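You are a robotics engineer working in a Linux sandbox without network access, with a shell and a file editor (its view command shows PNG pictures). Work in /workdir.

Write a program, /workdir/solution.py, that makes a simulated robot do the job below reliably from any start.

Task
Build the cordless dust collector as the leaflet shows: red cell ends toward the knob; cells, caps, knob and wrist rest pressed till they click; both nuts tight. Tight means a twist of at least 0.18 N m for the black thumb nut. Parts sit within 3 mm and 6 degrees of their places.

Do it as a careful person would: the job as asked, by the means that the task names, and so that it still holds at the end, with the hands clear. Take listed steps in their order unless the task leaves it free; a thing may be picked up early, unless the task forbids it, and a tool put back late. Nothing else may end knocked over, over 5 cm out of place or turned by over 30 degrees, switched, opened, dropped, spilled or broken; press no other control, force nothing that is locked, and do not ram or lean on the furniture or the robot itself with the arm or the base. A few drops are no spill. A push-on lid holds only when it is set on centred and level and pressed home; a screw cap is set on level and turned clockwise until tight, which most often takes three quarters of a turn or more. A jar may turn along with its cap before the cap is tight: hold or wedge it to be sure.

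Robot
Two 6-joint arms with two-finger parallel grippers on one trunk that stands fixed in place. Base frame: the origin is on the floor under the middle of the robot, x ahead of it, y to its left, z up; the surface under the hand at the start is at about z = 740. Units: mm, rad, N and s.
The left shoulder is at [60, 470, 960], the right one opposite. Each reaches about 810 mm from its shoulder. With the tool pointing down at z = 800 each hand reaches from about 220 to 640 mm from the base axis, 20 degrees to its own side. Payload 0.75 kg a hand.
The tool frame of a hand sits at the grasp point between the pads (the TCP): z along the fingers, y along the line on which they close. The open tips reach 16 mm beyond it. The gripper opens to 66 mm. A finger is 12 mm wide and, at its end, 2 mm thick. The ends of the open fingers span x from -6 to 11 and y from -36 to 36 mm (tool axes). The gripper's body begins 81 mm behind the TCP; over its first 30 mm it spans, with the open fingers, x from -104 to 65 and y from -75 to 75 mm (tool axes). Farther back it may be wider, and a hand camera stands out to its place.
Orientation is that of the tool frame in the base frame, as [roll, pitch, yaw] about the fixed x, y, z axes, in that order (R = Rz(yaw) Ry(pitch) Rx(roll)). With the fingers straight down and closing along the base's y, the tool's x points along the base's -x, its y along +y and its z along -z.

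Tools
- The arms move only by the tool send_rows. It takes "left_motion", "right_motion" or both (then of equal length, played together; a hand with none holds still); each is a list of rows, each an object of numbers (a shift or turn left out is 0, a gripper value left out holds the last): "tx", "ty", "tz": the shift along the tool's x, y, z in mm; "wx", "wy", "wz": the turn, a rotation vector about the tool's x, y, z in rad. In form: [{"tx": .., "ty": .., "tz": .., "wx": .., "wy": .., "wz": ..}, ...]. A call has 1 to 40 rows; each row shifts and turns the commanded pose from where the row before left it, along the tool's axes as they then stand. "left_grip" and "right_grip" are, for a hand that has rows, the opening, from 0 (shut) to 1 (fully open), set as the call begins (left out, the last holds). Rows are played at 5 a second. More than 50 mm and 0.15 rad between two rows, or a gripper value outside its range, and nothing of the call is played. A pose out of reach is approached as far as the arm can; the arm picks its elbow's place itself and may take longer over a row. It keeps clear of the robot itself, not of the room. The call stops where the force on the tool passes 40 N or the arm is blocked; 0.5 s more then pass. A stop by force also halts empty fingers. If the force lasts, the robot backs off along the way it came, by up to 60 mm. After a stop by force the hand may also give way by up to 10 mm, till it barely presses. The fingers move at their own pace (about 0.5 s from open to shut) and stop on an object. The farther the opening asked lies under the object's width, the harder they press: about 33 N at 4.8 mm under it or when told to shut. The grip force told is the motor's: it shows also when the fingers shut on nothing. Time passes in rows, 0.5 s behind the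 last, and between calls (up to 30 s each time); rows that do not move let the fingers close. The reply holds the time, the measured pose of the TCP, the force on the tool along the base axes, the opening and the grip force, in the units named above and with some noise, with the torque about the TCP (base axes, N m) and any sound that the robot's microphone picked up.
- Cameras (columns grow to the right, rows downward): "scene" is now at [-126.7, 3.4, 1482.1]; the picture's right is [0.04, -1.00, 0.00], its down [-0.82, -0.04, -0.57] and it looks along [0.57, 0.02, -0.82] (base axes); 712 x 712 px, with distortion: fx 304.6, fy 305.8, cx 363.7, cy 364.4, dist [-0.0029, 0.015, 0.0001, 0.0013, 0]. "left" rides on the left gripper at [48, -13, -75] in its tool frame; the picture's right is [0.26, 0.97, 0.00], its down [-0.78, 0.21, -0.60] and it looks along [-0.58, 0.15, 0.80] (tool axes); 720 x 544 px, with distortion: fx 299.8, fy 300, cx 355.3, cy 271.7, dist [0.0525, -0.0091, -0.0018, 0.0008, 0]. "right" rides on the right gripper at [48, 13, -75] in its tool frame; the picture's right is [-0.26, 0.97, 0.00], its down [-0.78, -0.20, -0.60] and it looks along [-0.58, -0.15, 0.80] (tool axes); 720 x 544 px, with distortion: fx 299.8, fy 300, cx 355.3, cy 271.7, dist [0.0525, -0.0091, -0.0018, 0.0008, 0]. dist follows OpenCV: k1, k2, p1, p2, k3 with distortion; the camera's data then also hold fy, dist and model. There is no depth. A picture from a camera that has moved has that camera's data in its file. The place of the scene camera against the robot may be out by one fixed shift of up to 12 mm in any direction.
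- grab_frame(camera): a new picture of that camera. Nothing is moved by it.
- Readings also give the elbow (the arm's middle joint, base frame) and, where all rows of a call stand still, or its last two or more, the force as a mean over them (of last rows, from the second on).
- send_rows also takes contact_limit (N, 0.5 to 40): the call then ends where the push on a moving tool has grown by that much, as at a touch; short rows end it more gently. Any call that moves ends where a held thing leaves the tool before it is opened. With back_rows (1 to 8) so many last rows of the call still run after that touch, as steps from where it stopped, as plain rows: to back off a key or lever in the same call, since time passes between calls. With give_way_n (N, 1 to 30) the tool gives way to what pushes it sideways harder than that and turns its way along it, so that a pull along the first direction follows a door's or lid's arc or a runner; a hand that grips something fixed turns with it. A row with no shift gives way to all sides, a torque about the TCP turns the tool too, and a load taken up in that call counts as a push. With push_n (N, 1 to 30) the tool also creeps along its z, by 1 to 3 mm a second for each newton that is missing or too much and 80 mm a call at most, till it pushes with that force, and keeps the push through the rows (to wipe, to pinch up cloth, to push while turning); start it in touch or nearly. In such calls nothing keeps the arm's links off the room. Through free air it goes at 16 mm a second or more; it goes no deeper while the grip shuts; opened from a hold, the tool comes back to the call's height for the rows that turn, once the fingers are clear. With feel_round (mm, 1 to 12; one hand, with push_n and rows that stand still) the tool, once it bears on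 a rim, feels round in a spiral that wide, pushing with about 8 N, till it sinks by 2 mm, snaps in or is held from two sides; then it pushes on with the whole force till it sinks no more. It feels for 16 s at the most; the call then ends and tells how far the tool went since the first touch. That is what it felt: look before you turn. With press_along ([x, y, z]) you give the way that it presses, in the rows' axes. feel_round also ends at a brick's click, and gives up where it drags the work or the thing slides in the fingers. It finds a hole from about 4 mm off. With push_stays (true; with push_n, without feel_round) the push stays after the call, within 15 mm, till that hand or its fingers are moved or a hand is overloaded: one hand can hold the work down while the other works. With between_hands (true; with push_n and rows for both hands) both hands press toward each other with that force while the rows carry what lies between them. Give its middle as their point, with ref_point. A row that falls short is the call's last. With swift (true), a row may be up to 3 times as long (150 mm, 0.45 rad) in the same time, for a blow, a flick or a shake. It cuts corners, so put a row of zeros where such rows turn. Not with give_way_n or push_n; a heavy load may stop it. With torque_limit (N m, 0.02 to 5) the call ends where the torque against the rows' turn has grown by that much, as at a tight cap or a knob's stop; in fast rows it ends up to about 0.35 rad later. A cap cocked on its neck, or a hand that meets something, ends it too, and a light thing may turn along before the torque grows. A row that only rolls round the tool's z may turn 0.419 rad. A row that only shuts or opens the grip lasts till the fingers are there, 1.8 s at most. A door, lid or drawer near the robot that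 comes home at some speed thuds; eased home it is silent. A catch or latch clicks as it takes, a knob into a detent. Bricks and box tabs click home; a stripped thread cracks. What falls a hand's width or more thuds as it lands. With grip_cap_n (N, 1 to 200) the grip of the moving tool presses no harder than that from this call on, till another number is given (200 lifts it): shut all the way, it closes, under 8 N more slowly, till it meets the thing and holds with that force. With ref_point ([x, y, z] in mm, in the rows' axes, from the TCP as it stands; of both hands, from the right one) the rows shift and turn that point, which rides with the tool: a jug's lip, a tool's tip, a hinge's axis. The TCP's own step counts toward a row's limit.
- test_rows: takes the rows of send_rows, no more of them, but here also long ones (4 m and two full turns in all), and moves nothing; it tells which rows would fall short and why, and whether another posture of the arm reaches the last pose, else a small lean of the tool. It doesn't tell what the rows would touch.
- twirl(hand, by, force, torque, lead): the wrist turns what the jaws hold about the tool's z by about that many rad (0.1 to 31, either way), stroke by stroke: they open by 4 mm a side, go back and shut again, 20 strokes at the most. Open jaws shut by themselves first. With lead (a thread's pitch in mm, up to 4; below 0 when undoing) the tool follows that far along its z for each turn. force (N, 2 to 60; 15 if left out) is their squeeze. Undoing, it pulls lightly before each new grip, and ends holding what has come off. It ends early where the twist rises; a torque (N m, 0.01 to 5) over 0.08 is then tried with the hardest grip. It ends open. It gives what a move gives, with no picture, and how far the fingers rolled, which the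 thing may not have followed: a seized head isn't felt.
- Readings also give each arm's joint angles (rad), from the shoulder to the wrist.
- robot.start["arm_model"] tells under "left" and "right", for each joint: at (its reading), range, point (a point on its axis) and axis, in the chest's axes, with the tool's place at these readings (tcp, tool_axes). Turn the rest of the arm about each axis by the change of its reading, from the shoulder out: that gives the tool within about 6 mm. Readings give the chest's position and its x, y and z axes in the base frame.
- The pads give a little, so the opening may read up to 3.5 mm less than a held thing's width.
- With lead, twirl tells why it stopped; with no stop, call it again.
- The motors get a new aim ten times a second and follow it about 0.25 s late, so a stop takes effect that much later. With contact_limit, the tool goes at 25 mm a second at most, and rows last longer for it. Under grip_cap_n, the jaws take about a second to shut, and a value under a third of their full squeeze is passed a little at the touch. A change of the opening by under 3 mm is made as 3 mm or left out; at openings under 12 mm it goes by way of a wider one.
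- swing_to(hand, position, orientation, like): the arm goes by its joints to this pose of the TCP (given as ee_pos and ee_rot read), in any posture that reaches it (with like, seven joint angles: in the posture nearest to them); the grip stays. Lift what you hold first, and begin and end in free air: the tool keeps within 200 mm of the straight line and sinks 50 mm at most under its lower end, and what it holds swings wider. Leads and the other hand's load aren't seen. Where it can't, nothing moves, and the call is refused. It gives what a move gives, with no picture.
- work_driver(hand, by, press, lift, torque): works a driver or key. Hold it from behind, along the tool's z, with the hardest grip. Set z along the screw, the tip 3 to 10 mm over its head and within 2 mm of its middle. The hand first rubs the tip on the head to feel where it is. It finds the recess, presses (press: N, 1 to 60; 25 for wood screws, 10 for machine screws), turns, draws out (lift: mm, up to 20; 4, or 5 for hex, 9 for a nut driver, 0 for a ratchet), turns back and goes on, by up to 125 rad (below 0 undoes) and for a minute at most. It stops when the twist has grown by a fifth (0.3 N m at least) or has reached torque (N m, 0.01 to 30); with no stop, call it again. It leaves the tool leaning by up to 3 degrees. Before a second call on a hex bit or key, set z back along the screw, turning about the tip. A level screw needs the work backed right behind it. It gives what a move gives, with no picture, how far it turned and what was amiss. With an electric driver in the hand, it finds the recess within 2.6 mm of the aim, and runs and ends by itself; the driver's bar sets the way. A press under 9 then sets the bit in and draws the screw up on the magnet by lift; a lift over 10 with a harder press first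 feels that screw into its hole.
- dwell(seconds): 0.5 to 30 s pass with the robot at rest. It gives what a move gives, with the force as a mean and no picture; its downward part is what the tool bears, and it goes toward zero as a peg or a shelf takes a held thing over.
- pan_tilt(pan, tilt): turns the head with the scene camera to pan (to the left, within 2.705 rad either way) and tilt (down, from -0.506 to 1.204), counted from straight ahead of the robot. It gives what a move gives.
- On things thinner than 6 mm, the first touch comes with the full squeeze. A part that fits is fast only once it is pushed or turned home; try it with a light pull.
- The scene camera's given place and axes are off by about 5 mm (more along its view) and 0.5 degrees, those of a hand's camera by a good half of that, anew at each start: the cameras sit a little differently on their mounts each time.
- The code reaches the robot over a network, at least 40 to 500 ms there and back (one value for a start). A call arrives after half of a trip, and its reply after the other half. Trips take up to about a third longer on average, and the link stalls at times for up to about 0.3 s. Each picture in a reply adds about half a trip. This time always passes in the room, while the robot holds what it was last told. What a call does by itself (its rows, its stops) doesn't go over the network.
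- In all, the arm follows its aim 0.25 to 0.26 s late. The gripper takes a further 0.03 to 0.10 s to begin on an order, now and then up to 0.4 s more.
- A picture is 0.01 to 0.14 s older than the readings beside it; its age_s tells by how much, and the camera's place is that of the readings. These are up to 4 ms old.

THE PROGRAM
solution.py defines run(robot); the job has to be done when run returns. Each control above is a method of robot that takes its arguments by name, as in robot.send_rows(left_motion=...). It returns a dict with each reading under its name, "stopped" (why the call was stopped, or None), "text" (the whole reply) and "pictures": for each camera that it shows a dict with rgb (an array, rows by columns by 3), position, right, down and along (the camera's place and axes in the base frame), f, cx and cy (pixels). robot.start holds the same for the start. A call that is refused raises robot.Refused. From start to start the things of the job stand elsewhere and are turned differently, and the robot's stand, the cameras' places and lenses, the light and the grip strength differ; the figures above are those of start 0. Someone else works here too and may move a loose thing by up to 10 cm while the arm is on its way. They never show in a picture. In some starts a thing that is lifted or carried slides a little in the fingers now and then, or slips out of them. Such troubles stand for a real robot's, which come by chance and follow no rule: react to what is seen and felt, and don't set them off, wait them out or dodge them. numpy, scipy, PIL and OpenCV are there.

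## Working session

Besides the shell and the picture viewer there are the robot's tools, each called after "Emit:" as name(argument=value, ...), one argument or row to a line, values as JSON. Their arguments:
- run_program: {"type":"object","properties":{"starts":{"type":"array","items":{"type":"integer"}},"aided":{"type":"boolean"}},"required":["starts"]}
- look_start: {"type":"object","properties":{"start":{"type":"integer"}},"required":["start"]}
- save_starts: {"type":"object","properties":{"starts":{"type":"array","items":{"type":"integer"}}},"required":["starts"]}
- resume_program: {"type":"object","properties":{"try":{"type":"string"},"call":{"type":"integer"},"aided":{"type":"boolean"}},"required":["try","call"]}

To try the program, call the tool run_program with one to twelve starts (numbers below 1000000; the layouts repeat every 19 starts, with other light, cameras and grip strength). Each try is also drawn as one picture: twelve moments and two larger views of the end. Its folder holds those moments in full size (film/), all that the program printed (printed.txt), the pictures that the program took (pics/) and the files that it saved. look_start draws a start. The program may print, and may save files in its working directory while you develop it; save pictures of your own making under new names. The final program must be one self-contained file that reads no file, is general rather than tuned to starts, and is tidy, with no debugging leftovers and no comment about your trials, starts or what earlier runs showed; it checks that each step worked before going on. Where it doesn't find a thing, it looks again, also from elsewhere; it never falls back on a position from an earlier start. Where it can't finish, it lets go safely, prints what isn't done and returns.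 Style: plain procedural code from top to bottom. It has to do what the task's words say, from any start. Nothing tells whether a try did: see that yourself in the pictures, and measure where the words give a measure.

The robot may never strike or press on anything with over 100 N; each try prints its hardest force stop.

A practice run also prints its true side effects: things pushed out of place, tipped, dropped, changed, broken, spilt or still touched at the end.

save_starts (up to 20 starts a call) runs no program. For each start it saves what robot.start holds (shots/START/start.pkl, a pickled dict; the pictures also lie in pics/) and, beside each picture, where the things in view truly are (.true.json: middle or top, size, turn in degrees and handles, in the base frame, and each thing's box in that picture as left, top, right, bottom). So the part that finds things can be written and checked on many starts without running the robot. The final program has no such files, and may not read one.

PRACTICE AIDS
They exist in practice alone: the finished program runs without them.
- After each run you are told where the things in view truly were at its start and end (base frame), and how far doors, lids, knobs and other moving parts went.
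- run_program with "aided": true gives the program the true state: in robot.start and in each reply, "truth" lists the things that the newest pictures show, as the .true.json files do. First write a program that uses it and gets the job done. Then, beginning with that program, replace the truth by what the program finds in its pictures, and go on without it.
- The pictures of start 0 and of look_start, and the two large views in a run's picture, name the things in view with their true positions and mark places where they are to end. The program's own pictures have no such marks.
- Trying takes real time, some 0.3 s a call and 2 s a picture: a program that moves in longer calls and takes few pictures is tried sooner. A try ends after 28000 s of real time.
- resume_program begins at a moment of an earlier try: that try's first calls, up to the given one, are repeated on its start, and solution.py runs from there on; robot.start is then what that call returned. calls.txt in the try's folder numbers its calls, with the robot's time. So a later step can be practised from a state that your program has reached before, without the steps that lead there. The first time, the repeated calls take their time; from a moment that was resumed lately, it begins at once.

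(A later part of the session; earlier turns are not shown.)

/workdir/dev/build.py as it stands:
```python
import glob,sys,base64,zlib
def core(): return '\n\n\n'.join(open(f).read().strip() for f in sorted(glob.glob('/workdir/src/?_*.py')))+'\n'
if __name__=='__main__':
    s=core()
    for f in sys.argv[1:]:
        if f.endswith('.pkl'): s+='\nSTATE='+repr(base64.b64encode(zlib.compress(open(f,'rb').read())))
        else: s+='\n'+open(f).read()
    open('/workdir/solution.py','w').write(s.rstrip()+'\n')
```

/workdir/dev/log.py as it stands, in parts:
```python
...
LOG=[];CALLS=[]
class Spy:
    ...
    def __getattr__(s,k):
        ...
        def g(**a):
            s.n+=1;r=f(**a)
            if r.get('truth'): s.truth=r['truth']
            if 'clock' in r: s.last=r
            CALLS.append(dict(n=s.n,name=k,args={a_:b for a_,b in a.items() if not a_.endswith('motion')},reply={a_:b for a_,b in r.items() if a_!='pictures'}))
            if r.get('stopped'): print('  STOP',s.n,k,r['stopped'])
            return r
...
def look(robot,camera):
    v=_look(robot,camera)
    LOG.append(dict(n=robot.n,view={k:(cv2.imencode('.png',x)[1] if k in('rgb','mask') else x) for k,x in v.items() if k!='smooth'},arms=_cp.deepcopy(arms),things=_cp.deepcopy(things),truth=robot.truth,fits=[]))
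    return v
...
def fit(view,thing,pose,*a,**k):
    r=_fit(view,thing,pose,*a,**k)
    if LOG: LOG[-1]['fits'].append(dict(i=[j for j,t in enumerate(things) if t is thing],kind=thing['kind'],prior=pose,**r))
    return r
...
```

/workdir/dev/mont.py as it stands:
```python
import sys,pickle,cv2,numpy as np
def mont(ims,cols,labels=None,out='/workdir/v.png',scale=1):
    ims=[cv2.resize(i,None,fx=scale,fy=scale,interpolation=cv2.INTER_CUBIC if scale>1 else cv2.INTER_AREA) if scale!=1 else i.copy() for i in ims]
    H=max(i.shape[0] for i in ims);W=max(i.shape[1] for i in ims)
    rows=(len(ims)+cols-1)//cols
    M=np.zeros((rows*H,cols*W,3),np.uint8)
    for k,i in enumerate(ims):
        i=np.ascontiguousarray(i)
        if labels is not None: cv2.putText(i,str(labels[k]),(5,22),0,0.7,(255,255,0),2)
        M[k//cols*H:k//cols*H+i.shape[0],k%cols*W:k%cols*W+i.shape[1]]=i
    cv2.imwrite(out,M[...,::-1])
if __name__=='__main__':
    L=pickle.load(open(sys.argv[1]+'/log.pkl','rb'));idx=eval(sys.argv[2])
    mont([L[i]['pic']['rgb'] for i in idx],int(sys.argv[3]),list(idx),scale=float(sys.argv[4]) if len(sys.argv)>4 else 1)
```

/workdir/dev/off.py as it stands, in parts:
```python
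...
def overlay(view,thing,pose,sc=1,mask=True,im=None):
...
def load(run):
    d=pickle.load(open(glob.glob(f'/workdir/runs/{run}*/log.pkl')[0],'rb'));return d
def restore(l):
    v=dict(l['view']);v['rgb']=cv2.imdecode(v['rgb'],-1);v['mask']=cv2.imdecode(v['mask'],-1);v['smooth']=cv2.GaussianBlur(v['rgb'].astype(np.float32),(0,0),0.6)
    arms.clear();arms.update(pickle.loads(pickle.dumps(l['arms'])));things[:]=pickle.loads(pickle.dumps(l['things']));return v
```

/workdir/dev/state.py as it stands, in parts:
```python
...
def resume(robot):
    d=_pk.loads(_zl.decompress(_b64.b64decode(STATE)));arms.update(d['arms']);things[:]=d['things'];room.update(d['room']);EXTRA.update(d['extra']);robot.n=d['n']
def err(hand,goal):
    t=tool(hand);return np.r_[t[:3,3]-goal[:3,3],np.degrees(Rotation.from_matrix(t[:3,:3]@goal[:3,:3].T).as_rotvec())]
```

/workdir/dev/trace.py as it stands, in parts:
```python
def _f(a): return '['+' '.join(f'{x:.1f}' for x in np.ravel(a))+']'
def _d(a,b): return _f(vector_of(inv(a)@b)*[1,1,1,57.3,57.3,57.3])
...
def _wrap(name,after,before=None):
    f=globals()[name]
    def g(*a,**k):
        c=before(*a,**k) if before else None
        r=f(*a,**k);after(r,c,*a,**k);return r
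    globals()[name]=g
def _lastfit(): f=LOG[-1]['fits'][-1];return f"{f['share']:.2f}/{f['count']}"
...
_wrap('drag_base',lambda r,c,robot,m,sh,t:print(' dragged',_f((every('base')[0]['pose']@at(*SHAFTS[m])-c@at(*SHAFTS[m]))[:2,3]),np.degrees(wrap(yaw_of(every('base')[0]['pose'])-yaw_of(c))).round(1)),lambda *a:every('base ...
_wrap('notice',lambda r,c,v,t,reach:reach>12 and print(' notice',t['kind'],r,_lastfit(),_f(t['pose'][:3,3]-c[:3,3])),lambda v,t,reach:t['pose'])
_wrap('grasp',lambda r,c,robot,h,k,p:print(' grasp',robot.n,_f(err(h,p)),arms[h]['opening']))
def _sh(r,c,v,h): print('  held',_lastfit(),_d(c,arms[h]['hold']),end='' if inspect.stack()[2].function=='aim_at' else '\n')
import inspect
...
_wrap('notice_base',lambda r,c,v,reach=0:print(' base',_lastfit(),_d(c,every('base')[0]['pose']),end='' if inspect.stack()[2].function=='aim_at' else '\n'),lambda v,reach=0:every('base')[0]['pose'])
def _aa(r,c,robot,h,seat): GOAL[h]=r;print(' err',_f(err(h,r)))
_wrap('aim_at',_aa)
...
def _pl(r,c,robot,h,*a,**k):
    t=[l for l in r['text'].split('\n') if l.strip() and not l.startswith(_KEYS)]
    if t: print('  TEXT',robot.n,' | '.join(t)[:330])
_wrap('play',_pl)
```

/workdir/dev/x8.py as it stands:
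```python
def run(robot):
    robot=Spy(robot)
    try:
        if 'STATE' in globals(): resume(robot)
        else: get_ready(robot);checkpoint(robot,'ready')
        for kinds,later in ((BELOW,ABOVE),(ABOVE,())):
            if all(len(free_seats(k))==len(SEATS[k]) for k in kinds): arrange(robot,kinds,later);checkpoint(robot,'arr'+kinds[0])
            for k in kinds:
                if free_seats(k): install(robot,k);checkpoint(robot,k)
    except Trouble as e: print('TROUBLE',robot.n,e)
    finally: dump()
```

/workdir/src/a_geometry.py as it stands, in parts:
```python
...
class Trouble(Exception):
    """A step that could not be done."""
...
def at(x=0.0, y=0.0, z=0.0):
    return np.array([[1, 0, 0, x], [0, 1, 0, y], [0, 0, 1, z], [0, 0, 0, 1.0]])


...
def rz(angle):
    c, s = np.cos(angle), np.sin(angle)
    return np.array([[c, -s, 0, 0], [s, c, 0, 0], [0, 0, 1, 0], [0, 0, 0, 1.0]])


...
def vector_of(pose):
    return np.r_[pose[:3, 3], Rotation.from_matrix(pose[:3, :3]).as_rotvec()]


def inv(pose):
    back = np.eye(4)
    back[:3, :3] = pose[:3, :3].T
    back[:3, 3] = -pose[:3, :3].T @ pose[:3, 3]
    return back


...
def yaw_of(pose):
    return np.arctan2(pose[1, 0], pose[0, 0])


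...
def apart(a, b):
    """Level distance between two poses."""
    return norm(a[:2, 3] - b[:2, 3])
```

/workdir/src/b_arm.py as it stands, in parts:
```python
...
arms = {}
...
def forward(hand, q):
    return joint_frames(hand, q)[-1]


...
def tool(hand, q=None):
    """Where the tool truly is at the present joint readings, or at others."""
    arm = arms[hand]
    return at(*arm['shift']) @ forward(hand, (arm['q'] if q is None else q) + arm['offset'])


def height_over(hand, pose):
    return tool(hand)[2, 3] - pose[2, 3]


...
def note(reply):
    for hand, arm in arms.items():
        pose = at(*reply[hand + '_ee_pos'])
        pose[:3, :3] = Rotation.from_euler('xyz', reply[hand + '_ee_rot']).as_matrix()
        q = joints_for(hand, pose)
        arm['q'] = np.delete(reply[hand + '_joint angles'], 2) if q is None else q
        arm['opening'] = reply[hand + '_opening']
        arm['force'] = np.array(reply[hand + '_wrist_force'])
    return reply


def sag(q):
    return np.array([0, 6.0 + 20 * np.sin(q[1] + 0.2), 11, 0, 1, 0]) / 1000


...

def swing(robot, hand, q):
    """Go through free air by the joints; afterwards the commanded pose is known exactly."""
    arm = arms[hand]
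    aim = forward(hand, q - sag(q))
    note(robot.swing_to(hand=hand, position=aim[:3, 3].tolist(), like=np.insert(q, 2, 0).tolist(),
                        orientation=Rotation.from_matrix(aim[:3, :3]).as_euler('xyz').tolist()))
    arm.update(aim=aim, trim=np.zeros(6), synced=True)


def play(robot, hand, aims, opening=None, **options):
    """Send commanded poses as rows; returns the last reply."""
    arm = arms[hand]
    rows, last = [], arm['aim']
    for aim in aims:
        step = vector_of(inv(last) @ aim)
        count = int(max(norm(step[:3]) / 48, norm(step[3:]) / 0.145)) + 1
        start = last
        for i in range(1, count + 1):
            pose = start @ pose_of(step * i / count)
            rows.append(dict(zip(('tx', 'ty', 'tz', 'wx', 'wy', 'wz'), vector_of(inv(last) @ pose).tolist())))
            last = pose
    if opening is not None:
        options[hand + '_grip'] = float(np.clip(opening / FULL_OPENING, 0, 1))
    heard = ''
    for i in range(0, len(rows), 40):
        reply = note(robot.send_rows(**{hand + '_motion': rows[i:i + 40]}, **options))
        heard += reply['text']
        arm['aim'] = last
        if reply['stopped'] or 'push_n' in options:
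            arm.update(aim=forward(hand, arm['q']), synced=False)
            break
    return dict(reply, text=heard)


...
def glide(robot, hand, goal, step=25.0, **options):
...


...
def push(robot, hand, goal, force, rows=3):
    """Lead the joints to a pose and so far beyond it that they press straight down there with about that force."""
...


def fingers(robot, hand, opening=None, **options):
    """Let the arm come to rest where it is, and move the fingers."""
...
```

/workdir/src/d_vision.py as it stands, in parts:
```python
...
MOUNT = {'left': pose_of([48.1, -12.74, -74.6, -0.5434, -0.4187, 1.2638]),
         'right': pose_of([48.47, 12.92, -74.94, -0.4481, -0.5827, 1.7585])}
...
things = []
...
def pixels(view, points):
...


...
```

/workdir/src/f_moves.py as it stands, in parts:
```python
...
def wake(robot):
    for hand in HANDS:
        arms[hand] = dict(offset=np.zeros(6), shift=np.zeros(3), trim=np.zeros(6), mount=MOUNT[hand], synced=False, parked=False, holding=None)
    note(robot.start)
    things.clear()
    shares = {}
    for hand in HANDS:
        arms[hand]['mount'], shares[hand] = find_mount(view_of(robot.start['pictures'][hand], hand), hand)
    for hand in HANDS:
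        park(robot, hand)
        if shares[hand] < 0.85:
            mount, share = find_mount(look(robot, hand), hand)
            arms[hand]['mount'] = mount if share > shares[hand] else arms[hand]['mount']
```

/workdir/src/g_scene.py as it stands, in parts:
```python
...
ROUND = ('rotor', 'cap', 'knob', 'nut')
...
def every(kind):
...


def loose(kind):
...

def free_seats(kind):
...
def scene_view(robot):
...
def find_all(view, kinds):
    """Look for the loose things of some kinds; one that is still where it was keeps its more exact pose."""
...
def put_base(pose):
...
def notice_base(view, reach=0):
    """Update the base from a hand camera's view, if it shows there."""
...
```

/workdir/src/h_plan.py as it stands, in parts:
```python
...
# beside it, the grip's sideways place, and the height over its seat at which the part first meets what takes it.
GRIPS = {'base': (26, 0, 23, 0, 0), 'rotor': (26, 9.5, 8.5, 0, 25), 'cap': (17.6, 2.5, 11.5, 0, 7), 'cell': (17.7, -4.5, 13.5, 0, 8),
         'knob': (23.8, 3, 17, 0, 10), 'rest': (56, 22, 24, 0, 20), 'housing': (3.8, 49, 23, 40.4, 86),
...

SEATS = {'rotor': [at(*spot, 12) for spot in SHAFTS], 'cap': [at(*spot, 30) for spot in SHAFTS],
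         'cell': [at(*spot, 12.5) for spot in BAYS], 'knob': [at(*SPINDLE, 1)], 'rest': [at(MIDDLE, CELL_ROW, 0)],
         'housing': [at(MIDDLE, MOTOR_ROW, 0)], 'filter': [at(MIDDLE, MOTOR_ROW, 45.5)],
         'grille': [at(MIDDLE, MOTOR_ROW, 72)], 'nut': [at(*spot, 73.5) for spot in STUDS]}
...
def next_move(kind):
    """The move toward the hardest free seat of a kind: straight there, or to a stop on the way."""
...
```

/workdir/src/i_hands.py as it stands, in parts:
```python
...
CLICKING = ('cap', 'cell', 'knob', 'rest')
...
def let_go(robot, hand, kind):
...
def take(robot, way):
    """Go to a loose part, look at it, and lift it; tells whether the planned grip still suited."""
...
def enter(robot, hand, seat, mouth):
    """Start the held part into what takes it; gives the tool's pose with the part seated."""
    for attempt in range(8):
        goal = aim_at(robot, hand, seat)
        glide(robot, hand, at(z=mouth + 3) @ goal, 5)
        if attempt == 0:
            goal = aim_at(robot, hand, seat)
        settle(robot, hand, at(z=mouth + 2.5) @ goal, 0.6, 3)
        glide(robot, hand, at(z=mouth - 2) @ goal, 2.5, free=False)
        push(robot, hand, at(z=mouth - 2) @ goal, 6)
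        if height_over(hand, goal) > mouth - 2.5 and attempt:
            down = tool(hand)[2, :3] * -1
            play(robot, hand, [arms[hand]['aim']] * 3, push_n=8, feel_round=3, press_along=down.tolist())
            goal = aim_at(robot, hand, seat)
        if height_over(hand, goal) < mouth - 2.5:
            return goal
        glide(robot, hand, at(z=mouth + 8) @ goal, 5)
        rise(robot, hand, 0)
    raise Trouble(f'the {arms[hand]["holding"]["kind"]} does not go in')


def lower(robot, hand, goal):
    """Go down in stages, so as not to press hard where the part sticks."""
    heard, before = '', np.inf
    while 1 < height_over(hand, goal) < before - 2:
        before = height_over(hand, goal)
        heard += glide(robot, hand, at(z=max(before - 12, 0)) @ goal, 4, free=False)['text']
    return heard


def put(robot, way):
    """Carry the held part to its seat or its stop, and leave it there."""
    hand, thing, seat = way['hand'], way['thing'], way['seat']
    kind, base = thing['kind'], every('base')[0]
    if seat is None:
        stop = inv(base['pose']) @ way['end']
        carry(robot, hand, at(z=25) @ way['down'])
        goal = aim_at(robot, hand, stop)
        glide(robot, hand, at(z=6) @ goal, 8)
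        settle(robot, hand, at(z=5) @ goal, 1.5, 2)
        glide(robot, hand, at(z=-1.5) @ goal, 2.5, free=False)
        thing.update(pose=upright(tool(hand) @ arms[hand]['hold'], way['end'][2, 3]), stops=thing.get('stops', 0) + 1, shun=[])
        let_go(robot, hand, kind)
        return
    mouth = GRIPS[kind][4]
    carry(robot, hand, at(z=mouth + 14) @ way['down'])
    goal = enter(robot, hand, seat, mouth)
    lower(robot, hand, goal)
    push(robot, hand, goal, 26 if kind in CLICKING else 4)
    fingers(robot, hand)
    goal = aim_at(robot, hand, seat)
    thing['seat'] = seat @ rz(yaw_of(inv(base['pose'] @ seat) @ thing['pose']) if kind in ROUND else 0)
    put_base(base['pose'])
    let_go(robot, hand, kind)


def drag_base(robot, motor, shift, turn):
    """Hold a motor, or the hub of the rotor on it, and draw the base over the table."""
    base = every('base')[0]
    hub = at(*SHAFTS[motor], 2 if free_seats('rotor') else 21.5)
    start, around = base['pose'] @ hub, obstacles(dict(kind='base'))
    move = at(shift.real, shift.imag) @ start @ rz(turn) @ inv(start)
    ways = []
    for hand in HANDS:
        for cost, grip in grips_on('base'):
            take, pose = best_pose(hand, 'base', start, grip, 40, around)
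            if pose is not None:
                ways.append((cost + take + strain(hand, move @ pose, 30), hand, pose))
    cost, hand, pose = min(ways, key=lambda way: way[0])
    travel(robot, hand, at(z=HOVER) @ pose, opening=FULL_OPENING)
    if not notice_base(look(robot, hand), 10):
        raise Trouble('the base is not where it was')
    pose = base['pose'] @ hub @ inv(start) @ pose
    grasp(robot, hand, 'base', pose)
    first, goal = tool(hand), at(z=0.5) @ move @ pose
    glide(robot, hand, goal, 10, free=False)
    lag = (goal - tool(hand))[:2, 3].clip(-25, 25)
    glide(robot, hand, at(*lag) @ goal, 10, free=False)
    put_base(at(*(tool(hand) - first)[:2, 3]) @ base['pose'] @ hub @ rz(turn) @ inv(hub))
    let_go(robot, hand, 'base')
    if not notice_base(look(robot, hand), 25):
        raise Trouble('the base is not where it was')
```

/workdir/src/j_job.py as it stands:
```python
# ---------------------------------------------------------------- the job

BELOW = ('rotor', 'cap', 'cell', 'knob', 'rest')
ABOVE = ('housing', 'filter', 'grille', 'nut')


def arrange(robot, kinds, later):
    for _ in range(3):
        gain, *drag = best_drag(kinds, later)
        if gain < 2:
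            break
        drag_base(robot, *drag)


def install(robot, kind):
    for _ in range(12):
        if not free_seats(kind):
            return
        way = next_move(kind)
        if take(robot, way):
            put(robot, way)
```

```bash
cd /workdir && cut -c1-210 runs/015_start0/printed.txt | grep -v STOP | head -90
```

```text
DRAG? 5.5 1 (-90+0j) 6.6
 base 0.98/290 [0.0 -0.3 -0.3 -0.1 -0.0 -0.0]
 grasp 34 [-0.1 0.2 1.8 0.3 0.3 0.3] 25.0
 base 0.96/249 [8.1 -2.3 0.5 0.1 -0.1 2.4]
 dragged [-86.6 -0.8] 9.0
DRAG? -0.0 0 0j 0.0
CHECKPOINT arrrotor call 40 clock 86.2
PLAN rotor cost 2.7 right lean 8 [534.0 -336.0] -> stop
 notice rotor True 0.88/146 [1.6 -1.2 0.6]
 grasp 49 [-1.0 0.3 -0.9 0.2 0.2 -0.6] 24.2
  held 0.86/135 [-0.4 0.5 -0.5 -0.0 -0.6 -1.3]
  held 0.82/111 [0.1 -0.0 -0.3 -0.3 0.2 -0.1] base 0.97/361 [-0.5 0.1 -0.3 0.1 0.0 -0.0] err [0.6 2.2 26.7 0.3 -0.9 -0.0]
PLAN rotor cost 0.0 left lean 0 [344.1 39.8] -> [50.0 40.0]
 notice rotor True 0.90/155 [0.9 0.3 0.2]
 grasp 68 [-0.3 0.3 -0.3 -0.1 0.1 0.1] 24.7
  held 0.80/125 [-0.1 -0.4 -0.1 -0.2 0.2 -0.1]
  held 0.79/100 [-0.0 -0.1 -0.1 -0.0 -0.1 -0.2] base 0.98/237 [0.2 0.4 0.2 -0.0 0.2 0.1] err [-1.7 -0.2 38.6 -0.3 -0.3 -0.0]
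  held 0.84/103 [-0.0 -0.1 -0.1 -0.2 0.2 -0.1] base 0.96/237 [0.2 -0.5 -0.2 -0.1 0.0 0.1] err [0.2 -2.4 28.5 -0.5 -0.2 0.0]
  push 6 80 [0.6 0.4 22.9] -> [-0.0 1.0 17.8] F [-0.8 0.6 4.2]
  push 4 84 [0.5 0.1 0.4] -> [0.3 0.4 0.3] F [2.9 -4.6 8.8]
  held 0.84/84 [0.0 -0.0 0.1 -0.3 0.1 -0.2] base 0.96/232 [-0.4 0.3 0.3 -0.0 -0.0 -0.0] err [-0.3 0.7 0.5 0.1 -0.1 -0.0]
PLAN rotor cost 2.7 right lean 8 [536.5 -249.9] -> stop
 notice rotor True 0.86/146 [-0.4 0.3 -0.1]
 grasp 98 [0.7 -0.1 0.4 0.0 -0.0 -0.2] 24.4
  held 0.84/132 [-0.2 0.5 0.1 0.5 -0.1 0.6]
  held 0.88/127 [0.1 -0.0 0.0 0.1 -0.2 -0.1] base 0.89/280 [-0.0 0.0 -0.4 -0.0 -0.0 -0.1] err [-1.4 4.0 24.3 1.1 -0.1 -0.0]
PLAN rotor cost 0.0 left lean 0 [343.9 37.5] -> [-86.0 40.0]
 notice rotor True 0.87/148 [0.8 -0.9 0.4]
 grasp 116 [-0.2 0.1 0.0 -0.1 0.1 -0.2] 24.7
  held 0.84/124 [-0.6 0.7 -0.0 0.2 0.5 -0.2]
  held 0.82/107 [-0.3 0.3 0.0 1.2 0.9 -0.4] base 0.93/203 [0.2 -0.9 0.3 0.1 -0.2 0.0] err [2.6 -0.9 40.3 1.5 1.1 -0.0]
  held 0.79/98 [-0.0 0.0 -0.0 0.2 0.1 0.1] base 0.93/220 [-0.3 -0.1 -0.3 0.0 0.1 0.0] err [1.1 -1.2 28.3 0.1 0.1 -0.0]
  push 6 126 [0.6 0.3 24.3] -> [-0.1 0.7 19.3] F [3.2 -3.9 4.4]
  push 4 129 [0.1 0.5 0.5] -> [0.1 0.5 0.5] F [-0.5 0.2 8.5]
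  held 0.79/74 [0.0 -0.0 0.0 0.1 -0.1 -0.2] base 0.93/195 [0.3 -0.1 -0.2 0.0 0.0 0.1] err [0.1 0.7 0.6 0.2 -0.1 0.0]
PLAN rotor cost 1.1 right lean 21 [537.1 -162.6] -> [-18.0 40.0]
 notice rotor True 0.82/137 [0.3 0.7 -0.3]
 grasp 143 [-0.2 -0.0 1.0 0.2 -0.1 -0.1] 24.4
  held 0.76/109 [-1.3 0.2 -0.3 0.2 -0.2 0.1]
  held 0.81/80 [-0.3 0.0 0.1 0.2 0.3 0.3] base 0.90/159 [-0.3 0.5 0.3 -0.0 -0.1 -0.1] err [-1.7 1.0 37.1 -0.1 0.2 -0.0]
  held 0.71/73 [-0.0 -0.0 0.0 0.4 0.0 0.8] base 0.92/156 [-0.2 0.1 -0.2 -0.0 0.1 0.0] err [0.3 0.9 26.1 0.3 0.3 -0.0]
  push 6 155 [1.5 1.1 25.8] -> [1.9 1.2 25.3] F [3.7 4.6 9.7]
  held 0.77/79 [0.2 -0.0 -0.1 -0.4 0.0 -0.7] base 0.93/160 [-0.0 0.1 0.1 -0.0 -0.0 -0.0] err [1.5 2.0 33.9 -0.2 -0.2 0.0]
  push 6 163 [0.5 1.8 26.8] -> [0.1 0.1 24.9] F [-2.1 -3.5 7.9]
  TEXT 164 the right tool went since the first touch: [-0.1, 0.1, -16.5] | stopped in row 3 (right hand): it sank and bears again, or is held from two sides; the commanded pose is now the measured one
  held 0.72/53 [1.6 0.1 0.1 -1.0 -0.4 6.3] base 0.96/140 [0.6 -0.7 0.0 0.1 0.0 -0.2] err [-0.0 0.7 0.8 -2.2 -0.2 0.0]
  push 4 166 [-0.0 0.7 0.8] -> [-0.4 -1.4 0.6] F [0.4 1.8 -2.1]
  held 0.71/55 [-0.2 -0.1 0.0 0.0 -1.1 -0.0] base 0.93/141 [0.6 -0.1 0.0 -0.1 -0.0 -0.1] err [-0.3 -0.3 2.5 0.6 -0.8 -0.0]
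CHECKPOINT rotor call 172 clock 271.8
PLAN cap cost 2.7 right lean 0 [458.0 -224.0] -> stop
 notice cap True 1.00/24 [2.7 -3.6 0.4]
 grasp 181 [-0.2 -0.2 0.3 0.1 0.2 0.2] 16.9
  held 1.00/18 [-0.7 0.1 -0.0 0.1 0.0 -0.1]
  held 1.00/18 [0.1 0.0 -0.1 0.1 -0.0 -0.2] base 0.92/230 [0.2 -0.2 0.0 -0.1 0.1 0.1] err [2.5 2.4 25.3 0.3 -0.3 0.0]
PLAN cap cost 0.2 left lean 8 [360.7 -46.1] -> [-86.0 40.0]
 notice cap True 1.00/26 [2.4 1.0 -0.1]
 grasp 201 [0.7 -0.5 -0.4 -0.3 -0.1 -0.0] 16.9
  held 1.00/20 [-0.1 0.0 0.2 -0.2 0.1 0.1]
  held 1.00/20 [-0.2 0.1 0.2 -0.1 0.0 0.0] base 0.94/240 [0.2 -0.5 -0.2 0.1 -0.1 -0.0] err [-0.6 -2.2 22.5 0.1 0.0 -0.0]
  held 1.00/21 [-0.3 0.1 0.4 -0.1 0.0 -0.1] base 0.92/236 [0.0 -0.1 -0.0 -0.1 0.0 -0.0] err [-0.6 -2.5 11.2 -0.1 -0.0 0.0]
  push 6 213 [0.0 0.5 6.5] -> [-0.7 0.8 2.4] F [-0.8 -0.2 4.9]
  TEXT 215 heard: snap
  push 26 215 [-0.1 -0.0 2.2] -> [-0.5 0.4 1.0] F [3.3 -4.7 24.5]
  held 1.00/22 [-0.0 -0.1 0.3 0.0 0.1 -0.2] base 0.87/203 [-0.1 0.2 0.1 0.0 -0.0 0.1] err [-0.5 0.2 1.4 0.5 -0.1 -0.0]
PLAN cap cost 1.0 right lean 15 [461.1 -184.6] -> [-18.0 40.0]
 notice cap True 1.00/26 [0.2 -0.0 -0.1]
 grasp 229 [-0.5 0.2 -1.1 0.0 0.2 -0.3] 16.9
  held 1.00/17 [-1.2 -0.3 -0.1 0.0 -0.1 0.1]
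  held 1.00/17 [-0.1 -0.1 -0.0 0.0 -0.0 0.1] base 0.90/141 [-0.4 0.6 -0.1 0.0 -0.0 -0.1] err [1.3 -2.5 20.7 -0.1 -0.3 0.0]
  held 1.00/17 [-0.1 -0.0 0.1 -0.0 0.0 0.1] base 0.92/138 [0.3 -0.1 -0.1 0.1 -0.1 -0.0] err [2.2 0.2 11.3 -0.0 -0.2 0.0]
  push 6 241 [1.4 0.9 7.3] -> [1.3 0.7 7.2] F [7.1 10.4 12.2]
  held 1.00/17 [-0.0 -0.0 0.1 0.0 0.0 -0.0] base 0.92/145 [-0.5 -0.2 0.2 -0.1 0.1 0.1] err [0.3 1.0 15.6 -0.2 0.2 -0.0]
  push 6 249 [-0.1 2.2 8.2] -> [-0.1 0.1 7.4] F [-2.4 -4.5 7.7]
  TEXT 250 the right tool went since the first touch: [-0.7, -1.7, -5.3] | stopped in row 3 (right hand): it sank and bears again, or is held from two sides; the commanded pose is now the measured one
  held 1.00/17 [-0.1 -0.0 0.1 -0.0 0.0 0.1] base 0.96/152 [0.1 0.3 0.1 0.0 0.0 -0.2] err [-0.5 -0.3 2.5 -0.6 0.1 0.0]
  TEXT 253 heard: snap
  push 26 253 [1.0 4.2 17.8] -> [-1.4 -1.3 0.7] F [3.7 7.2 15.4]
  held 1.00/17 [0.1 0.1 0.2 0.1 -0.0 0.0] base 0.93/154 [-0.1 -0.3 -0.1 -0.0 0.0 0.1] err [-0.8 -0.8 1.4 -0.5 -0.3 0.0]
PLAN cap cost 0.2 right lean 8 [461.8 -141.6] -> [50.0 40.0]
 notice cap True 1.00/25 [-0.1 0.0 0.2]
 grasp 265 [0.6 -0.4 0.3 -0.1 0.1 0.1] 16.9
  held 1.00/21 [-1.3 -1.3 -0.3 0.2 -0.0 0.0]
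  held 1.00/22 [-0.1 -0.2 0.2 -0.1 -0.0 -0.1] base 0.91/262 [0.7 0.1 -0.2 0.1 0.1 -0.0] err [-1.2 1.3 21.6 0.3 -0.1 0.0]
  held 1.00/23 [-0.0 -0.1 0.1 -0.0 -0.0 -0.2] base 0.92/260 [-0.7 -0.0 0.2 0.0 0.1 -0.0] err [-0.8 0.5 7.8 -0.0 0.1 0.0]
  push 6 277 [0.2 0.8 7.6] -> [0.0 0.4 7.5] F [-2.6 -2.0 10.1]
  held 1.00/22 [-0.1 -0.0 0.1 -0.1 -0.0 -0.1] base 0.91/258 [0.4 -0.2 0.1 0.0 -0.1 0.1] err [-0.6 2.0 16.2 -0.2 0.4 0.0]
  push 6 285 [1.4 1.2 7.3] -> [1.4 1.0 7.3] F [1.5 2.6 9.5]
  TEXT 286 the right tool went since the first touch: [-1.5, -0.3, -5.3] | stopped in row 3 (right hand): it sank and bears again, or is held from two sides; the commanded pose is now the measured one
  held 0.76/16 [0.3 -0.2 -0.1 -0.1 -0.0 0.1] base 0.91/248 [-0.2 0.0 0.2 -0.0 0.1 -0.1] err [0.4 1.5 2.6 -0.2 -0.5 -0.0]
  TEXT 289 heard: snap
```

```bash
cd /workdir && python3 - <<'EOF'
p='/workdir/src/b_arm.py';s=open(p).read()
s=s.replace("arm.update(aim=forward(hand, arm['q']), synced=False)","arm.update(aim=at_rest(hand), synced=False)")
s=s.replace('''def swing(robot''','''def at_rest(hand):
    """The commanded pose that keeps an arm where it is."""
    arm = arms[hand]
    return forward(hand, arm['q'] - sag(arm['q']) + arm['trim'])


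def swing(robot''',1)
s=s.replace('''    arm = arms[hand]
    rest = forward(hand, arm['q'] - sag(arm['q']) + arm['trim'])
    return play(robot, hand, [rest] * 3, opening, **options)''','''    return play(robot, hand, [at_rest(hand)] * 3, opening, **options)''')
open(p,'w').write(s)
p='/workdir/src/i_hands.py';s=open(p).read()
s=s.replace("if height_over(hand, goal) > mouth - 2.5 and attempt:","if height_over(hand, goal) > mouth - 2.5:")
open(p,'w').write(s)
p='/workdir/dev/trace.py';s=open(p).read()
a=s.index("def _sh(");b=s.index("def _aa(")
s=s[:a]+'''def _big(a,b,t,r): v=abs(vector_of(inv(a)@b));return v[:3].max()>t or v[3:].max()>np.radians(r)
def _sh(r,c,v,h):
    if not r or LOG[-1]['fits'][-1]['share']<.65 or _big(c,arms[h]['hold'],2,2): print('  held',_lastfit(),_d(c,arms[h]['hold']))
_wrap('see_held',_sh,lambda v,h:arms[h]['hold'])
def _nb(r,c,v,reach=0):
    if not r or LOG[-1]['fits'][-1]['share']<.8 or _big(c,every('base')[0]['pose'],2,.7): print('  base',_lastfit(),_d(c,every('base')[0]['pose']))
_wrap('notice_base',_nb,lambda v,reach=0:every('base')[0]['pose'])
'''+s[b:]
s=s.replace("GOAL[h]=r;print(' err',_f(err(h,r)))","GOAL[h]=r;e=err(h,r);e[2]<4 and print('  at',_f(e))")
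s=s.replace("' | '.join(t)[:330]","' | '.join(t).replace('; the commanded pose is now the measured one','').replace('it sank and bears again, or is held from two sides','sank').replace('tool went since the first touch','').replace('stopped in row','row')[:330]")
s=s.replace("lambda r,c,v,t,reach:reach>12 and print","lambda r,c,v,t,reach:reach>12 and (not r or LOG[-1]['fits'][-1]['share']<.75 or apart(c,t['pose'])>8) and print")
s=s.replace("lambda r,c,robot,h,k,p:print(' grasp'","lambda r,c,robot,h,k,p:(abs(err(h,p)[:3]).max()>1.5 or k not in ('rotor','cap')) and print(' grasp'")
open(p,'w').write(s)
p='/workdir/dev/log.py';s=open(p).read()
s=s.replace("if r.get('stopped'): print(","if r.get('stopped') and k!='send_rows': print(")
open(p,'w').write(s)
EOF
python3 dev/build.py dev/log.py dev/state.py dev/trace.py runs/015_start0/cp_rotor.pkl dev/x8.py
```

```text
(no output)
```

Emit:
resume_program(
  try="015_start0",
  call=172,
)

```text
start 0: the program ran to its end; ended at 336 s after 43 calls; force stops 0; side effects: dust spinner2 is still touched; picture: runs/016_start0/film.png
truly, at the start (base frame, mm): collector base middle [431.0, 62.0, 793.0], turned -88.0 degrees; fan rotor middle [539.0, -160.0, 753.0], turned -90.0 degrees; fan rotor middle [538.0, -248.0, 753.0], turned -90.0 degrees; fan rotor middle [538.0, -336.0, 753.0], turned -90.0 degrees; fan housing middle [543.0, 372.0, 780.0], turned -88.0 degrees; pleated filter middle [431.0, 368.0, 764.0], turned -88.0 degrees; collector grille middle [323.0, 365.0, 760.0], turned -88.0 degrees; rotor cap middle [464.0, -140.0, 751.0], turned -90.0 degrees; rotor cap middle [464.0, -183.0, 751.0], turned -90.0 degrees; rotor cap middle [464.0, -226.0, 751.0], turned -90.0 degrees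; battery cell middle [392.0, -160.0, 757.0], turned -90.0 degrees; battery cell middle [392.0, -248.0, 757.0], turned -90.0 degrees; battery cell middle [459.0, -413.0, 749.0], turned 8.0 degrees; black thumb nut middle [366.0, -366.0, 751.0], turned -24.0 degrees; black thumb nut middle [463.0, -313.0, 751.0], turned -90.0 degrees; wrist rest middle [303.0, -247.0, 767.0], turned -90.0 degrees
truly, at the end (base frame, mm): collector base middle [348.0, 55.0, 793.0], turned -79.0 degrees; fan rotor middle [383.0, 81.0, 781.0], turned -54.0 degrees; fan rotor middle [371.0, 148.0, 781.0], turned -106.0 degrees; fan rotor middle [396.0, 14.0, 781.0], turned -56.0 degrees; fan housing middle [543.0, 372.0, 780.0], turned -88.0 degrees; pleated filter middle [431.0, 368.0, 764.0], turned -88.0 degrees; collector grille middle [323.0, 365.0, 760.0], turned -88.0 degrees; rotor cap middle [463.0, -140.0, 751.0], turned -90.0 degrees; rotor cap middle [463.0, -183.0, 751.0], turned -90.0 degrees; rotor cap middle [371.0, 147.0, 798.0], turned -121.0 degrees; battery cell middle [390.0, -159.0, 757.0], turned -90.0 degrees; battery cell middle [390.0, -247.0, 757.0], turned -90.0 degrees; battery cell middle [459.0, -413.0, 749.0], turned 8.0 degrees; black thumb nut middle [364.0, -366.0, 751.0], turned -24.0 degrees; black thumb nut middle [462.0, -313.0, 751.0], turned -90.0 degrees; wrist rest middle [302.0, -247.0, 767.0], turned -90.0 degrees
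PLAN cap cost 2.7 right lean 0 [458.0 -224.0] -> stop
PLAN cap cost 0.2 left lean 8 [363.0 -44.4] -> [-86.0 40.0]
 grasp 197 [0.3 -0.5 1.8 0.0 -0.0 0.1] 16.9
  push 6 209 [1.8 -0.0 7.4] -> [1.8 -0.2 7.3] F [2.4 -1.5 13.2]
  TEXT 210 the left : [-1.4, 0.1, -5.3] | row 3 (left hand): sank
  at [0.1 0.1 2.9 1.0 0.3 -0.0]
  TEXT 213 heard: snap
  push 26 213 [-0.4 0.2 2.9] -> [-1.6 1.4 -1.4] F [4.1 -5.7 24.1]
  held 0.00/0 [0.0 0.0 0.0 0.0 -0.0 -0.0]
TROUBLE 215 the cap is not in the fingers
```

```bash
cd /workdir && cat > dev/see.py <<'EOF'
from off import *
# see.py run idx[,idx] [crop half]
d=load(sys.argv[1]);ims=[];half=int(sys.argv[3]) if len(sys.argv)>3 else 0
for i in map(int,sys.argv[2].split(',')):
    l=d['log'][i];v=restore(l);sc=2 if 0<half<200 else 1;im=None;ctr=None
    for f in l['fits']:
        if f['i']:
            t=things[f['i'][0]];t['pose']=f['pose'];im=overlay(v,t,f['pose'],sc,im=im)
            if ctr is None: ctr=pixels(v,f['pose'][:3,3])
        print(i,'call',l['n'],f['kind'],round(f['share'],2),f['count'])
    if im is None: im=cv2.resize(v['rgb'],None,fx=sc,fy=sc)
    if half:
        c=np.clip(ctr if ctr is not None else [360,300],half,np.array(v['rgb'].shape[1::-1])-half).astype(int);im=im[(c[1]-half)*sc:(c[1]+half)*sc,(c[0]-half)*sc:(c[0]+half)*sc]
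    ims.append(im)
h=max(i.shape[0] for i in ims)
cv2.imwrite('/workdir/v.png',np.hstack([np.pad(i,((0,h-i.shape[0]),(0,0),(0,0))) for i in ims])[...,::-1])
EOF
cd dev && python3 see.py 016 -3,-2,-1 90
```

```text
-3 call 204 cap 1.0 22
-3 call 204 base 0.93 223
-2 call 211 cap 0.95 20
-2 call 211 base 0.89 210
-1 call 215 cap 0.0 0
```

View /workdir/v.png

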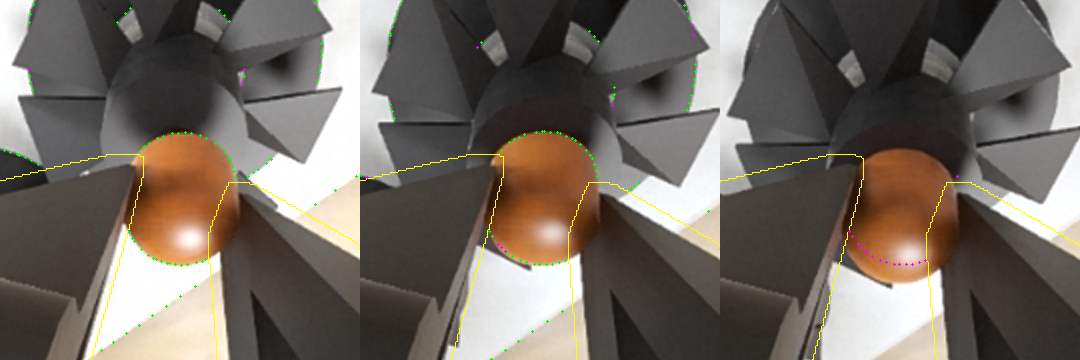

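```bash
cd /workdir && python3 - <<'EOF'
p='/workdir/src/i_hands.py';s=open(p).read()
a=s.index("    lower(robot, hand, goal)\n    push(");b=s.index("def drag_base")
s=s[:a]+'''    heard = lower(robot, hand, goal)
    place = tool(hand) @ arms[hand]['hold']
    heard += push(robot, hand, goal, 26 if kind in CLICKING else 4)['text']
    thing['seat'] = seat @ rz(yaw_of(inv(base['pose'] @ seat) @ place) if kind in ROUND else 0)
    put_base(base['pose'])
    let_go(robot, hand, kind)
    view = look(robot, hand)
    notice_base(view)
    found = fit(view, thing, thing['pose'], [2, 2, 3, 0.03, 0.03, 0.05])
    print('  seated', found['share'], found['count'], _d(thing['pose'], found['pose']))


'''+s[b:]
open(p,'w').write(s)
p='/workdir/src/h_plan.py';s=open(p).read()
s=s.replace("'cap': [at(*spot, 30)","'cap': [at(*spot, 31)").replace("'cap': (17.6, 2.5, 11.5, 0, 7)","'cap': (17.6, 2.5, 11.5, 0, 6.3)")
open(p,'w').write(s)
p='/workdir/dev/x8.py';s=open(p).read()
s=s.replace("if free_seats(k): install","if free_seats(k) and k!='nut': install")
open(p,'w').write(s)
EOF
python3 dev/build.py dev/log.py dev/state.py dev/trace.py runs/015_start0/cp_rotor.pkl dev/x8.py
```

```text
(no output)
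```

Emit:
resume_program(
  try="015_start0",
  call=172,
)

```text
start 0: the program ran to its end; ended at 482 s after 168 calls; force stops 0; side effects: none; picture: runs/017_start0/film.png
truly, at the start (base frame, mm): collector base middle [431.0, 62.0, 793.0], turned -88.0 degrees; fan rotor middle [539.0, -160.0, 753.0], turned -90.0 degrees; fan rotor middle [538.0, -248.0, 753.0], turned -90.0 degrees; fan rotor middle [538.0, -336.0, 753.0], turned -90.0 degrees; fan housing middle [543.0, 372.0, 780.0], turned -88.0 degrees; pleated filter middle [431.0, 368.0, 764.0], turned -88.0 degrees; collector grille middle [323.0, 365.0, 760.0], turned -88.0 degrees; rotor cap middle [464.0, -140.0, 751.0], turned -90.0 degrees; rotor cap middle [464.0, -183.0, 751.0], turned -90.0 degrees; rotor cap middle [464.0, -226.0, 751.0], turned -90.0 degrees; battery cell middle [392.0, -160.0, 757.0], turned -90.0 degrees; battery cell middle [392.0, -248.0, 757.0], turned -90.0 degrees; battery cell middle [459.0, -413.0, 749.0], turned 8.0 degrees; black thumb nut middle [366.0, -366.0, 751.0], turned -24.0 degrees; black thumb nut middle [463.0, -313.0, 751.0], turned -90.0 degrees; wrist rest middle [303.0, -247.0, 767.0], turned -90.0 degrees
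truly, at the end (base frame, mm): collector base middle [347.0, 55.0, 793.0], turned -79.0 degrees; fan rotor middle [383.0, 81.0, 781.0], turned -54.0 degrees; fan rotor middle [371.0, 148.0, 781.0], turned -106.0 degrees; fan rotor middle [395.0, 14.0, 781.0], turned -56.0 degrees; fan housing middle [543.0, 372.0, 780.0], turned -88.0 degrees; pleated filter middle [431.0, 368.0, 764.0], turned -88.0 degrees; collector grille middle [323.0, 365.0, 760.0], turned -88.0 degrees; rotor cap middle [396.0, 14.0, 798.0], turned -73.0 degrees; rotor cap middle [383.0, 80.0, 798.0], turned -64.0 degrees; rotor cap middle [370.0, 147.0, 798.0], turned -115.0 degrees; battery cell middle [277.0, 136.0, 773.0], turned -78.0 degrees; battery cell middle [291.0, 63.0, 773.0], turned -79.0 degrees; battery cell middle [555.0, -436.0, 749.0], turned 8.0 degrees; black thumb nut middle [364.0, -366.0, 751.0], turned -24.0 degrees; black thumb nut middle [461.0, -313.0, 751.0], turned -90.0 degrees; wrist rest middle [302.0, -248.0, 767.0], turned -90.0 degrees
PLAN cap cost 2.7 right lean 0 [458.0 -224.0] -> stop
PLAN cap cost 0.2 left lean 8 [362.0 -43.9] -> [-86.0 40.0]
 grasp 201 [1.8 -1.5 2.7 -0.4 -0.3 0.0] 16.9
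  push 6 213 [-0.7 0.1 3.6] -> [-0.8 0.8 1.5] F [0.9 -0.8 3.0]
  TEXT 215 heard: snap
  push 26 215 [-0.4 0.1 1.5] -> [-0.7 0.5 0.1] F [3.9 -5.3 24.2]
  seated 1.0 26 [-0.7 0.1 1.2 -0.5 0.3 0.1]
PLAN cap cost 1.0 right lean 15 [461.3 -184.4] -> [-18.0 40.0]
  push 6 240 [-1.6 0.8 6.4] -> [-1.4 0.6 6.4] F [5.3 11.0 11.6]
  TEXT 241 the right : [0.1, -2.7, -5.2] | row 3 (right hand): sank
  at [-0.6 -0.8 1.6 -0.7 0.1 0.0]
  TEXT 244 heard: snap
  push 26 244 [-1.1 -0.7 1.2] -> [-2.0 -2.9 -4.3] F [-1.8 -1.4 23.7]
  seated 1.0 28 [-1.2 -0.6 1.3 -0.3 -0.1 0.2]
PLAN cap cost 0.2 right lean 8 [461.5 -142.0] -> [50.0 40.0]
 grasp 257 [0.3 1.2 2.0 0.2 -0.1 0.1] 16.6
  push 6 269 [0.5 1.3 6.4] -> [-0.0 0.3 6.3] F [-4.8 -4.5 8.4]
  TEXT 270 the right : [-1.0, -1.5, -6.4] | heard: snap | row 3 (right hand): sank
  at [-0.3 -0.4 0.5 -0.9 0.0 0.0]
  push 26 272 [-0.3 -0.4 0.5] -> [-1.3 -1.9 -2.9] F [1.0 4.8 24.5]
  seated 1.0 26 [-0.6 -0.8 1.6 -0.0 -0.1 -0.1]
CHECKPOINT cap call 277 clock 404.8
PLAN cell cost 1.3 right lean 21 [390.2 -161.5] -> [-92.0 -54.0]
 grasp 285 [-0.5 -0.7 -0.3 0.0 0.1 -0.1] 16.4
  push 6 297 [-0.1 -0.8 8.1] -> [-0.2 -1.2 4.1] F [0.5 1.9 6.5]
  TEXT 299 heard: snap
  push 26 299 [0.1 -0.8 3.8] -> [1.0 -6.0 -8.4] F [-1.1 3.8 20.4]
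  seated 0.9649122807017544 55 [0.0 -0.1 0.2 -0.1 0.9 0.9]
PLAN cell cost 0.3 right lean 0 [394.0 -248.0] -> [-18.0 -54.0]
 grasp 313 [-0.5 -1.3 -0.3 -0.1 0.3 -0.1] 16.4
  push 6 325 [-0.5 -0.6 7.8] -> [-0.7 -0.6 3.0] F [4.0 9.2 4.1]
  TEXT 327 heard: snap
  push 26 327 [-0.6 -0.4 2.6] -> [-0.0 -0.9 -2.1] F [2.3 8.5 23.4]
  seated 0.9041095890410958 66 [-0.4 0.4 -1.1 -0.0 2.5 0.5]
PLAN cell cost 3.0 right lean 15 [456.0 -408.0] -> [56.0 -54.0]
TROUBLE 340 the fingers did not shut on the cell
```

```bash
cd /workdir && python3 - <<'EOF'
p='/workdir/src/b_arm.py';s=open(p).read()
s=s.replace('''    heard = ''
    for i in range(0, len(rows), 40):''','''    for i in range(0, len(rows), 40):''')
s=s.replace("""        heard += reply['text']
""","""        arm['clicked'] |= 'heard: snap' in reply['text']
""")
s=s.replace("    return dict(reply, text=heard)","    return reply")
open(p,'w').write(s)
p='/workdir/src/f_moves.py';s=open(p).read()
s=s.replace("arms[hand] = dict(offset=np.zeros(6), shift=np.zeros(3), trim=np.zeros(6), mount=MOUNT[hand], synced=False, parked=False, holding=None)",
"""arms[hand] = dict(offset=np.zeros(6), shift=np.zeros(3), trim=np.zeros(6), mount=MOUNT[hand], synced=False,
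                          parked=False, holding=None, clicked=False)""")
open(p,'w').write(s)
p='/workdir/dev/state.py';s=open(p).read()
s=s.replace("robot.n=d['n']","robot.n=d['n'];[a.setdefault('clicked',False) for a in arms.values()]")
open(p,'w').write(s)
p='/workdir/src/i_hands.py';s=open(p).read()
s=s.replace("""    heard, before = '', np.inf
""","""    before = np.inf
""").replace("""        heard += glide(robot, hand, at(z=max(before - 12, 0)) @ goal, 4, free=False)['text']
    return heard
""","""        glide(robot, hand, at(z=max(before - 12, 0)) @ goal, 4, free=False)


def press(robot, hand, goal):
    \"\"\"Push harder and harder until there is a click; tells whether there was one.\"\"\"
    for force in (10, 18, 26, 32):
        if not arms[hand]['clicked']:
            push(robot, hand, goal, force)
    return arms[hand]['clicked']
""")
s=s.replace("""    heard = lower(robot, hand, goal)
    place = tool(hand) @ arms[hand]['hold']
    heard += push(robot, hand, goal, 26 if kind in CLICKING else 4)['text']
""","""    lower(robot, hand, goal)
    place = tool(hand) @ arms[hand]['hold']
    if kind in CLICKING:
        print('  CLICK', press(robot, hand, goal))
    else:
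        push(robot, hand, goal, 4)
""").replace("""    goal = enter(robot, hand, seat, mouth)
""","""    arms[hand]['clicked'] = False
    goal = enter(robot, hand, seat, mouth)
""")
open(p,'w').write(s)
p='/workdir/src/j_job.py';s=open(p).read()
a=s.index('def install')
s=s[:a]+'''def recover(robot):
    for hand, arm in arms.items():
        if arm['holding'] is not None and arm['opening'] > 2:
            raise Trouble('still holding')
        if not arm['parked']:
            fingers(robot, hand, max(arm['opening'] + 8, 30))
            arm['holding'] = None
    find_all(scene_view(robot), [kind for kind in SEATS if free_seats(kind)])


def install(robot, kind):
    setbacks = 0
    while free_seats(kind):
        try:
            if not loose(kind):
                raise Trouble(f'no {kind} was found')
            way = next_move(kind)
            if way['cost'] == np.inf:
                raise Trouble(f'the {kind} cannot be brought to its place')
            if take(robot, way):
                put(robot, way)
            else:
                setbacks += 1
        except Trouble as trouble:
            print('SETBACK', robot.n, trouble)
            setbacks += 1
            if setbacks > 3:
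                raise
            recover(robot)
'''
open(p,'w').write(s)
EOF
python3 dev/build.py dev/log.py dev/state.py dev/trace.py runs/017_start0/cp_cap.pkl dev/x8.py
```

```text
(no output)
```

Emit:
resume_program(
  try="017_start0",
  call=277,
)

```text
start 0: the program ran to its end; ended at 542 s after 105 calls; force stops 0; side effects: dust knob is still touched; picture: runs/018_start0/film.png
truly, at the start (base frame, mm): collector base middle [431.0, 62.0, 793.0], turned -88.0 degrees; fan rotor middle [539.0, -160.0, 753.0], turned -90.0 degrees; fan rotor middle [538.0, -248.0, 753.0], turned -90.0 degrees; fan rotor middle [538.0, -336.0, 753.0], turned -90.0 degrees; fan housing middle [543.0, 372.0, 780.0], turned -88.0 degrees; pleated filter middle [431.0, 368.0, 764.0], turned -88.0 degrees; collector grille middle [323.0, 365.0, 760.0], turned -88.0 degrees; rotor cap middle [464.0, -140.0, 751.0], turned -90.0 degrees; rotor cap middle [464.0, -183.0, 751.0], turned -90.0 degrees; rotor cap middle [464.0, -226.0, 751.0], turned -90.0 degrees; battery cell middle [392.0, -160.0, 757.0], turned -90.0 degrees; battery cell middle [392.0, -248.0, 757.0], turned -90.0 degrees; battery cell middle [459.0, -413.0, 749.0], turned 8.0 degrees; black thumb nut middle [366.0, -366.0, 751.0], turned -24.0 degrees; black thumb nut middle [463.0, -313.0, 751.0], turned -90.0 degrees; wrist rest middle [303.0, -247.0, 767.0], turned -90.0 degrees
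truly, at the end (base frame, mm): collector base middle [348.0, 57.0, 793.0], turned -80.0 degrees; fan rotor middle [384.0, 83.0, 781.0], turned -54.0 degrees; fan rotor middle [373.0, 150.0, 781.0], turned -107.0 degrees; fan rotor middle [396.0, 16.0, 781.0], turned -56.0 degrees; fan housing middle [543.0, 372.0, 780.0], turned -88.0 degrees; pleated filter middle [431.0, 368.0, 764.0], turned -88.0 degrees; collector grille middle [323.0, 365.0, 760.0], turned -88.0 degrees; rotor cap middle [397.0, 15.0, 798.0], turned -73.0 degrees; rotor cap middle [385.0, 82.0, 798.0], turned -65.0 degrees; rotor cap middle [373.0, 149.0, 798.0], turned -115.0 degrees; battery cell middle [279.0, 138.0, 773.0], turned -79.0 degrees; battery cell middle [292.0, 65.0, 773.0], turned -79.0 degrees; battery cell middle [305.0, -8.0, 773.0], turned -79.0 degrees; black thumb nut middle [366.0, -367.0, 751.0], turned -24.0 degrees; black thumb nut middle [464.0, -314.0, 751.0], turned -90.0 degrees; wrist rest middle [303.0, -248.0, 767.0], turned -90.0 degrees
PLAN cell cost 1.3 right lean 21 [390.2 -161.5] -> [-92.0 -54.0]
 grasp 285 [-0.6 1.2 1.6 0.1 0.1 0.0] 16.4
  push 6 297 [1.4 0.3 8.0] -> [0.9 0.1 6.9] F [2.3 6.5 4.8]
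  TEXT 298 the right : [-0.6, -0.6, -5.4] | heard: snap | row 3 (right hand): sank
  at [-0.1 -1.1 1.2 0.3 -0.7 0.7]
  CLICK True
  seated 1.0 64 [0.4 0.0 0.8 0.0 0.7 0.6]
PLAN cell cost 0.3 right lean 8 [394.0 -248.0] -> [-18.0 -54.0]
 grasp 314 [0.3 0.1 -0.3 -0.1 -0.3 0.1] 16.4
  push 6 326 [0.3 0.1 7.9] -> [-0.2 -0.0 4.1] F [-3.8 -6.4 7.5]
  TEXT 328 heard: snap
  push 10 328 [-0.3 0.1 2.5] -> [-0.2 -0.1 0.6] F [-3.5 -4.0 11.4]
  CLICK True
  seated 0.9315068493150684 68 [0.2 -0.1 0.3 0.0 1.1 1.0]
PLAN cell cost 3.0 right lean 15 [456.0 -408.0] -> [56.0 -54.0]
SETBACK 341 the fingers did not shut on the cell
PLAN cell cost 0.4 right lean 0 [550.0 -428.0] -> [56.0 -54.0]
 notice cell True 0.99/70 [4.6 -8.2 -2.2]
 grasp 352 [0.6 0.7 0.0 0.3 -0.2 0.1] 16.4
  base 0.76/104 [0.3 -0.2 0.2 -0.0 -0.0 0.1]
  push 6 364 [1.6 0.0 7.3] -> [0.7 -0.8 5.1] F [0.8 -1.2 7.6]
  TEXT 366 heard: snap
  push 10 366 [0.7 -0.6 4.9] -> [0.5 -0.8 -0.8] F [-2.5 -5.2 12.5]
  CLICK True
  seated 0.9436619718309859 67 [1.4 -0.1 -0.7 0.0 -0.3 0.8]
CHECKPOINT cell call 370 clock 524.9
PLAN knob cost 0.1 right lean 0 [459.4 -357.0] -> [126.0 -54.0]
 grasp 380 [3.0 -0.2 1.5 -0.0 -0.7 0.1] 22.9
  held 0.45/13 [-0.2 0.4 -0.3 0.1 -0.1 -0.1]
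SETBACK 382 the knob is not in the fingers
TROUBLE 382 still holding
```

```bash
cd /workdir/dev && python3 see.py 018 -2,-1 110
```

```text
-2 call 373 knob 1.0 24
-2 call 373 nut 0.13 4
-1 call 382 knob 0.45 13
```

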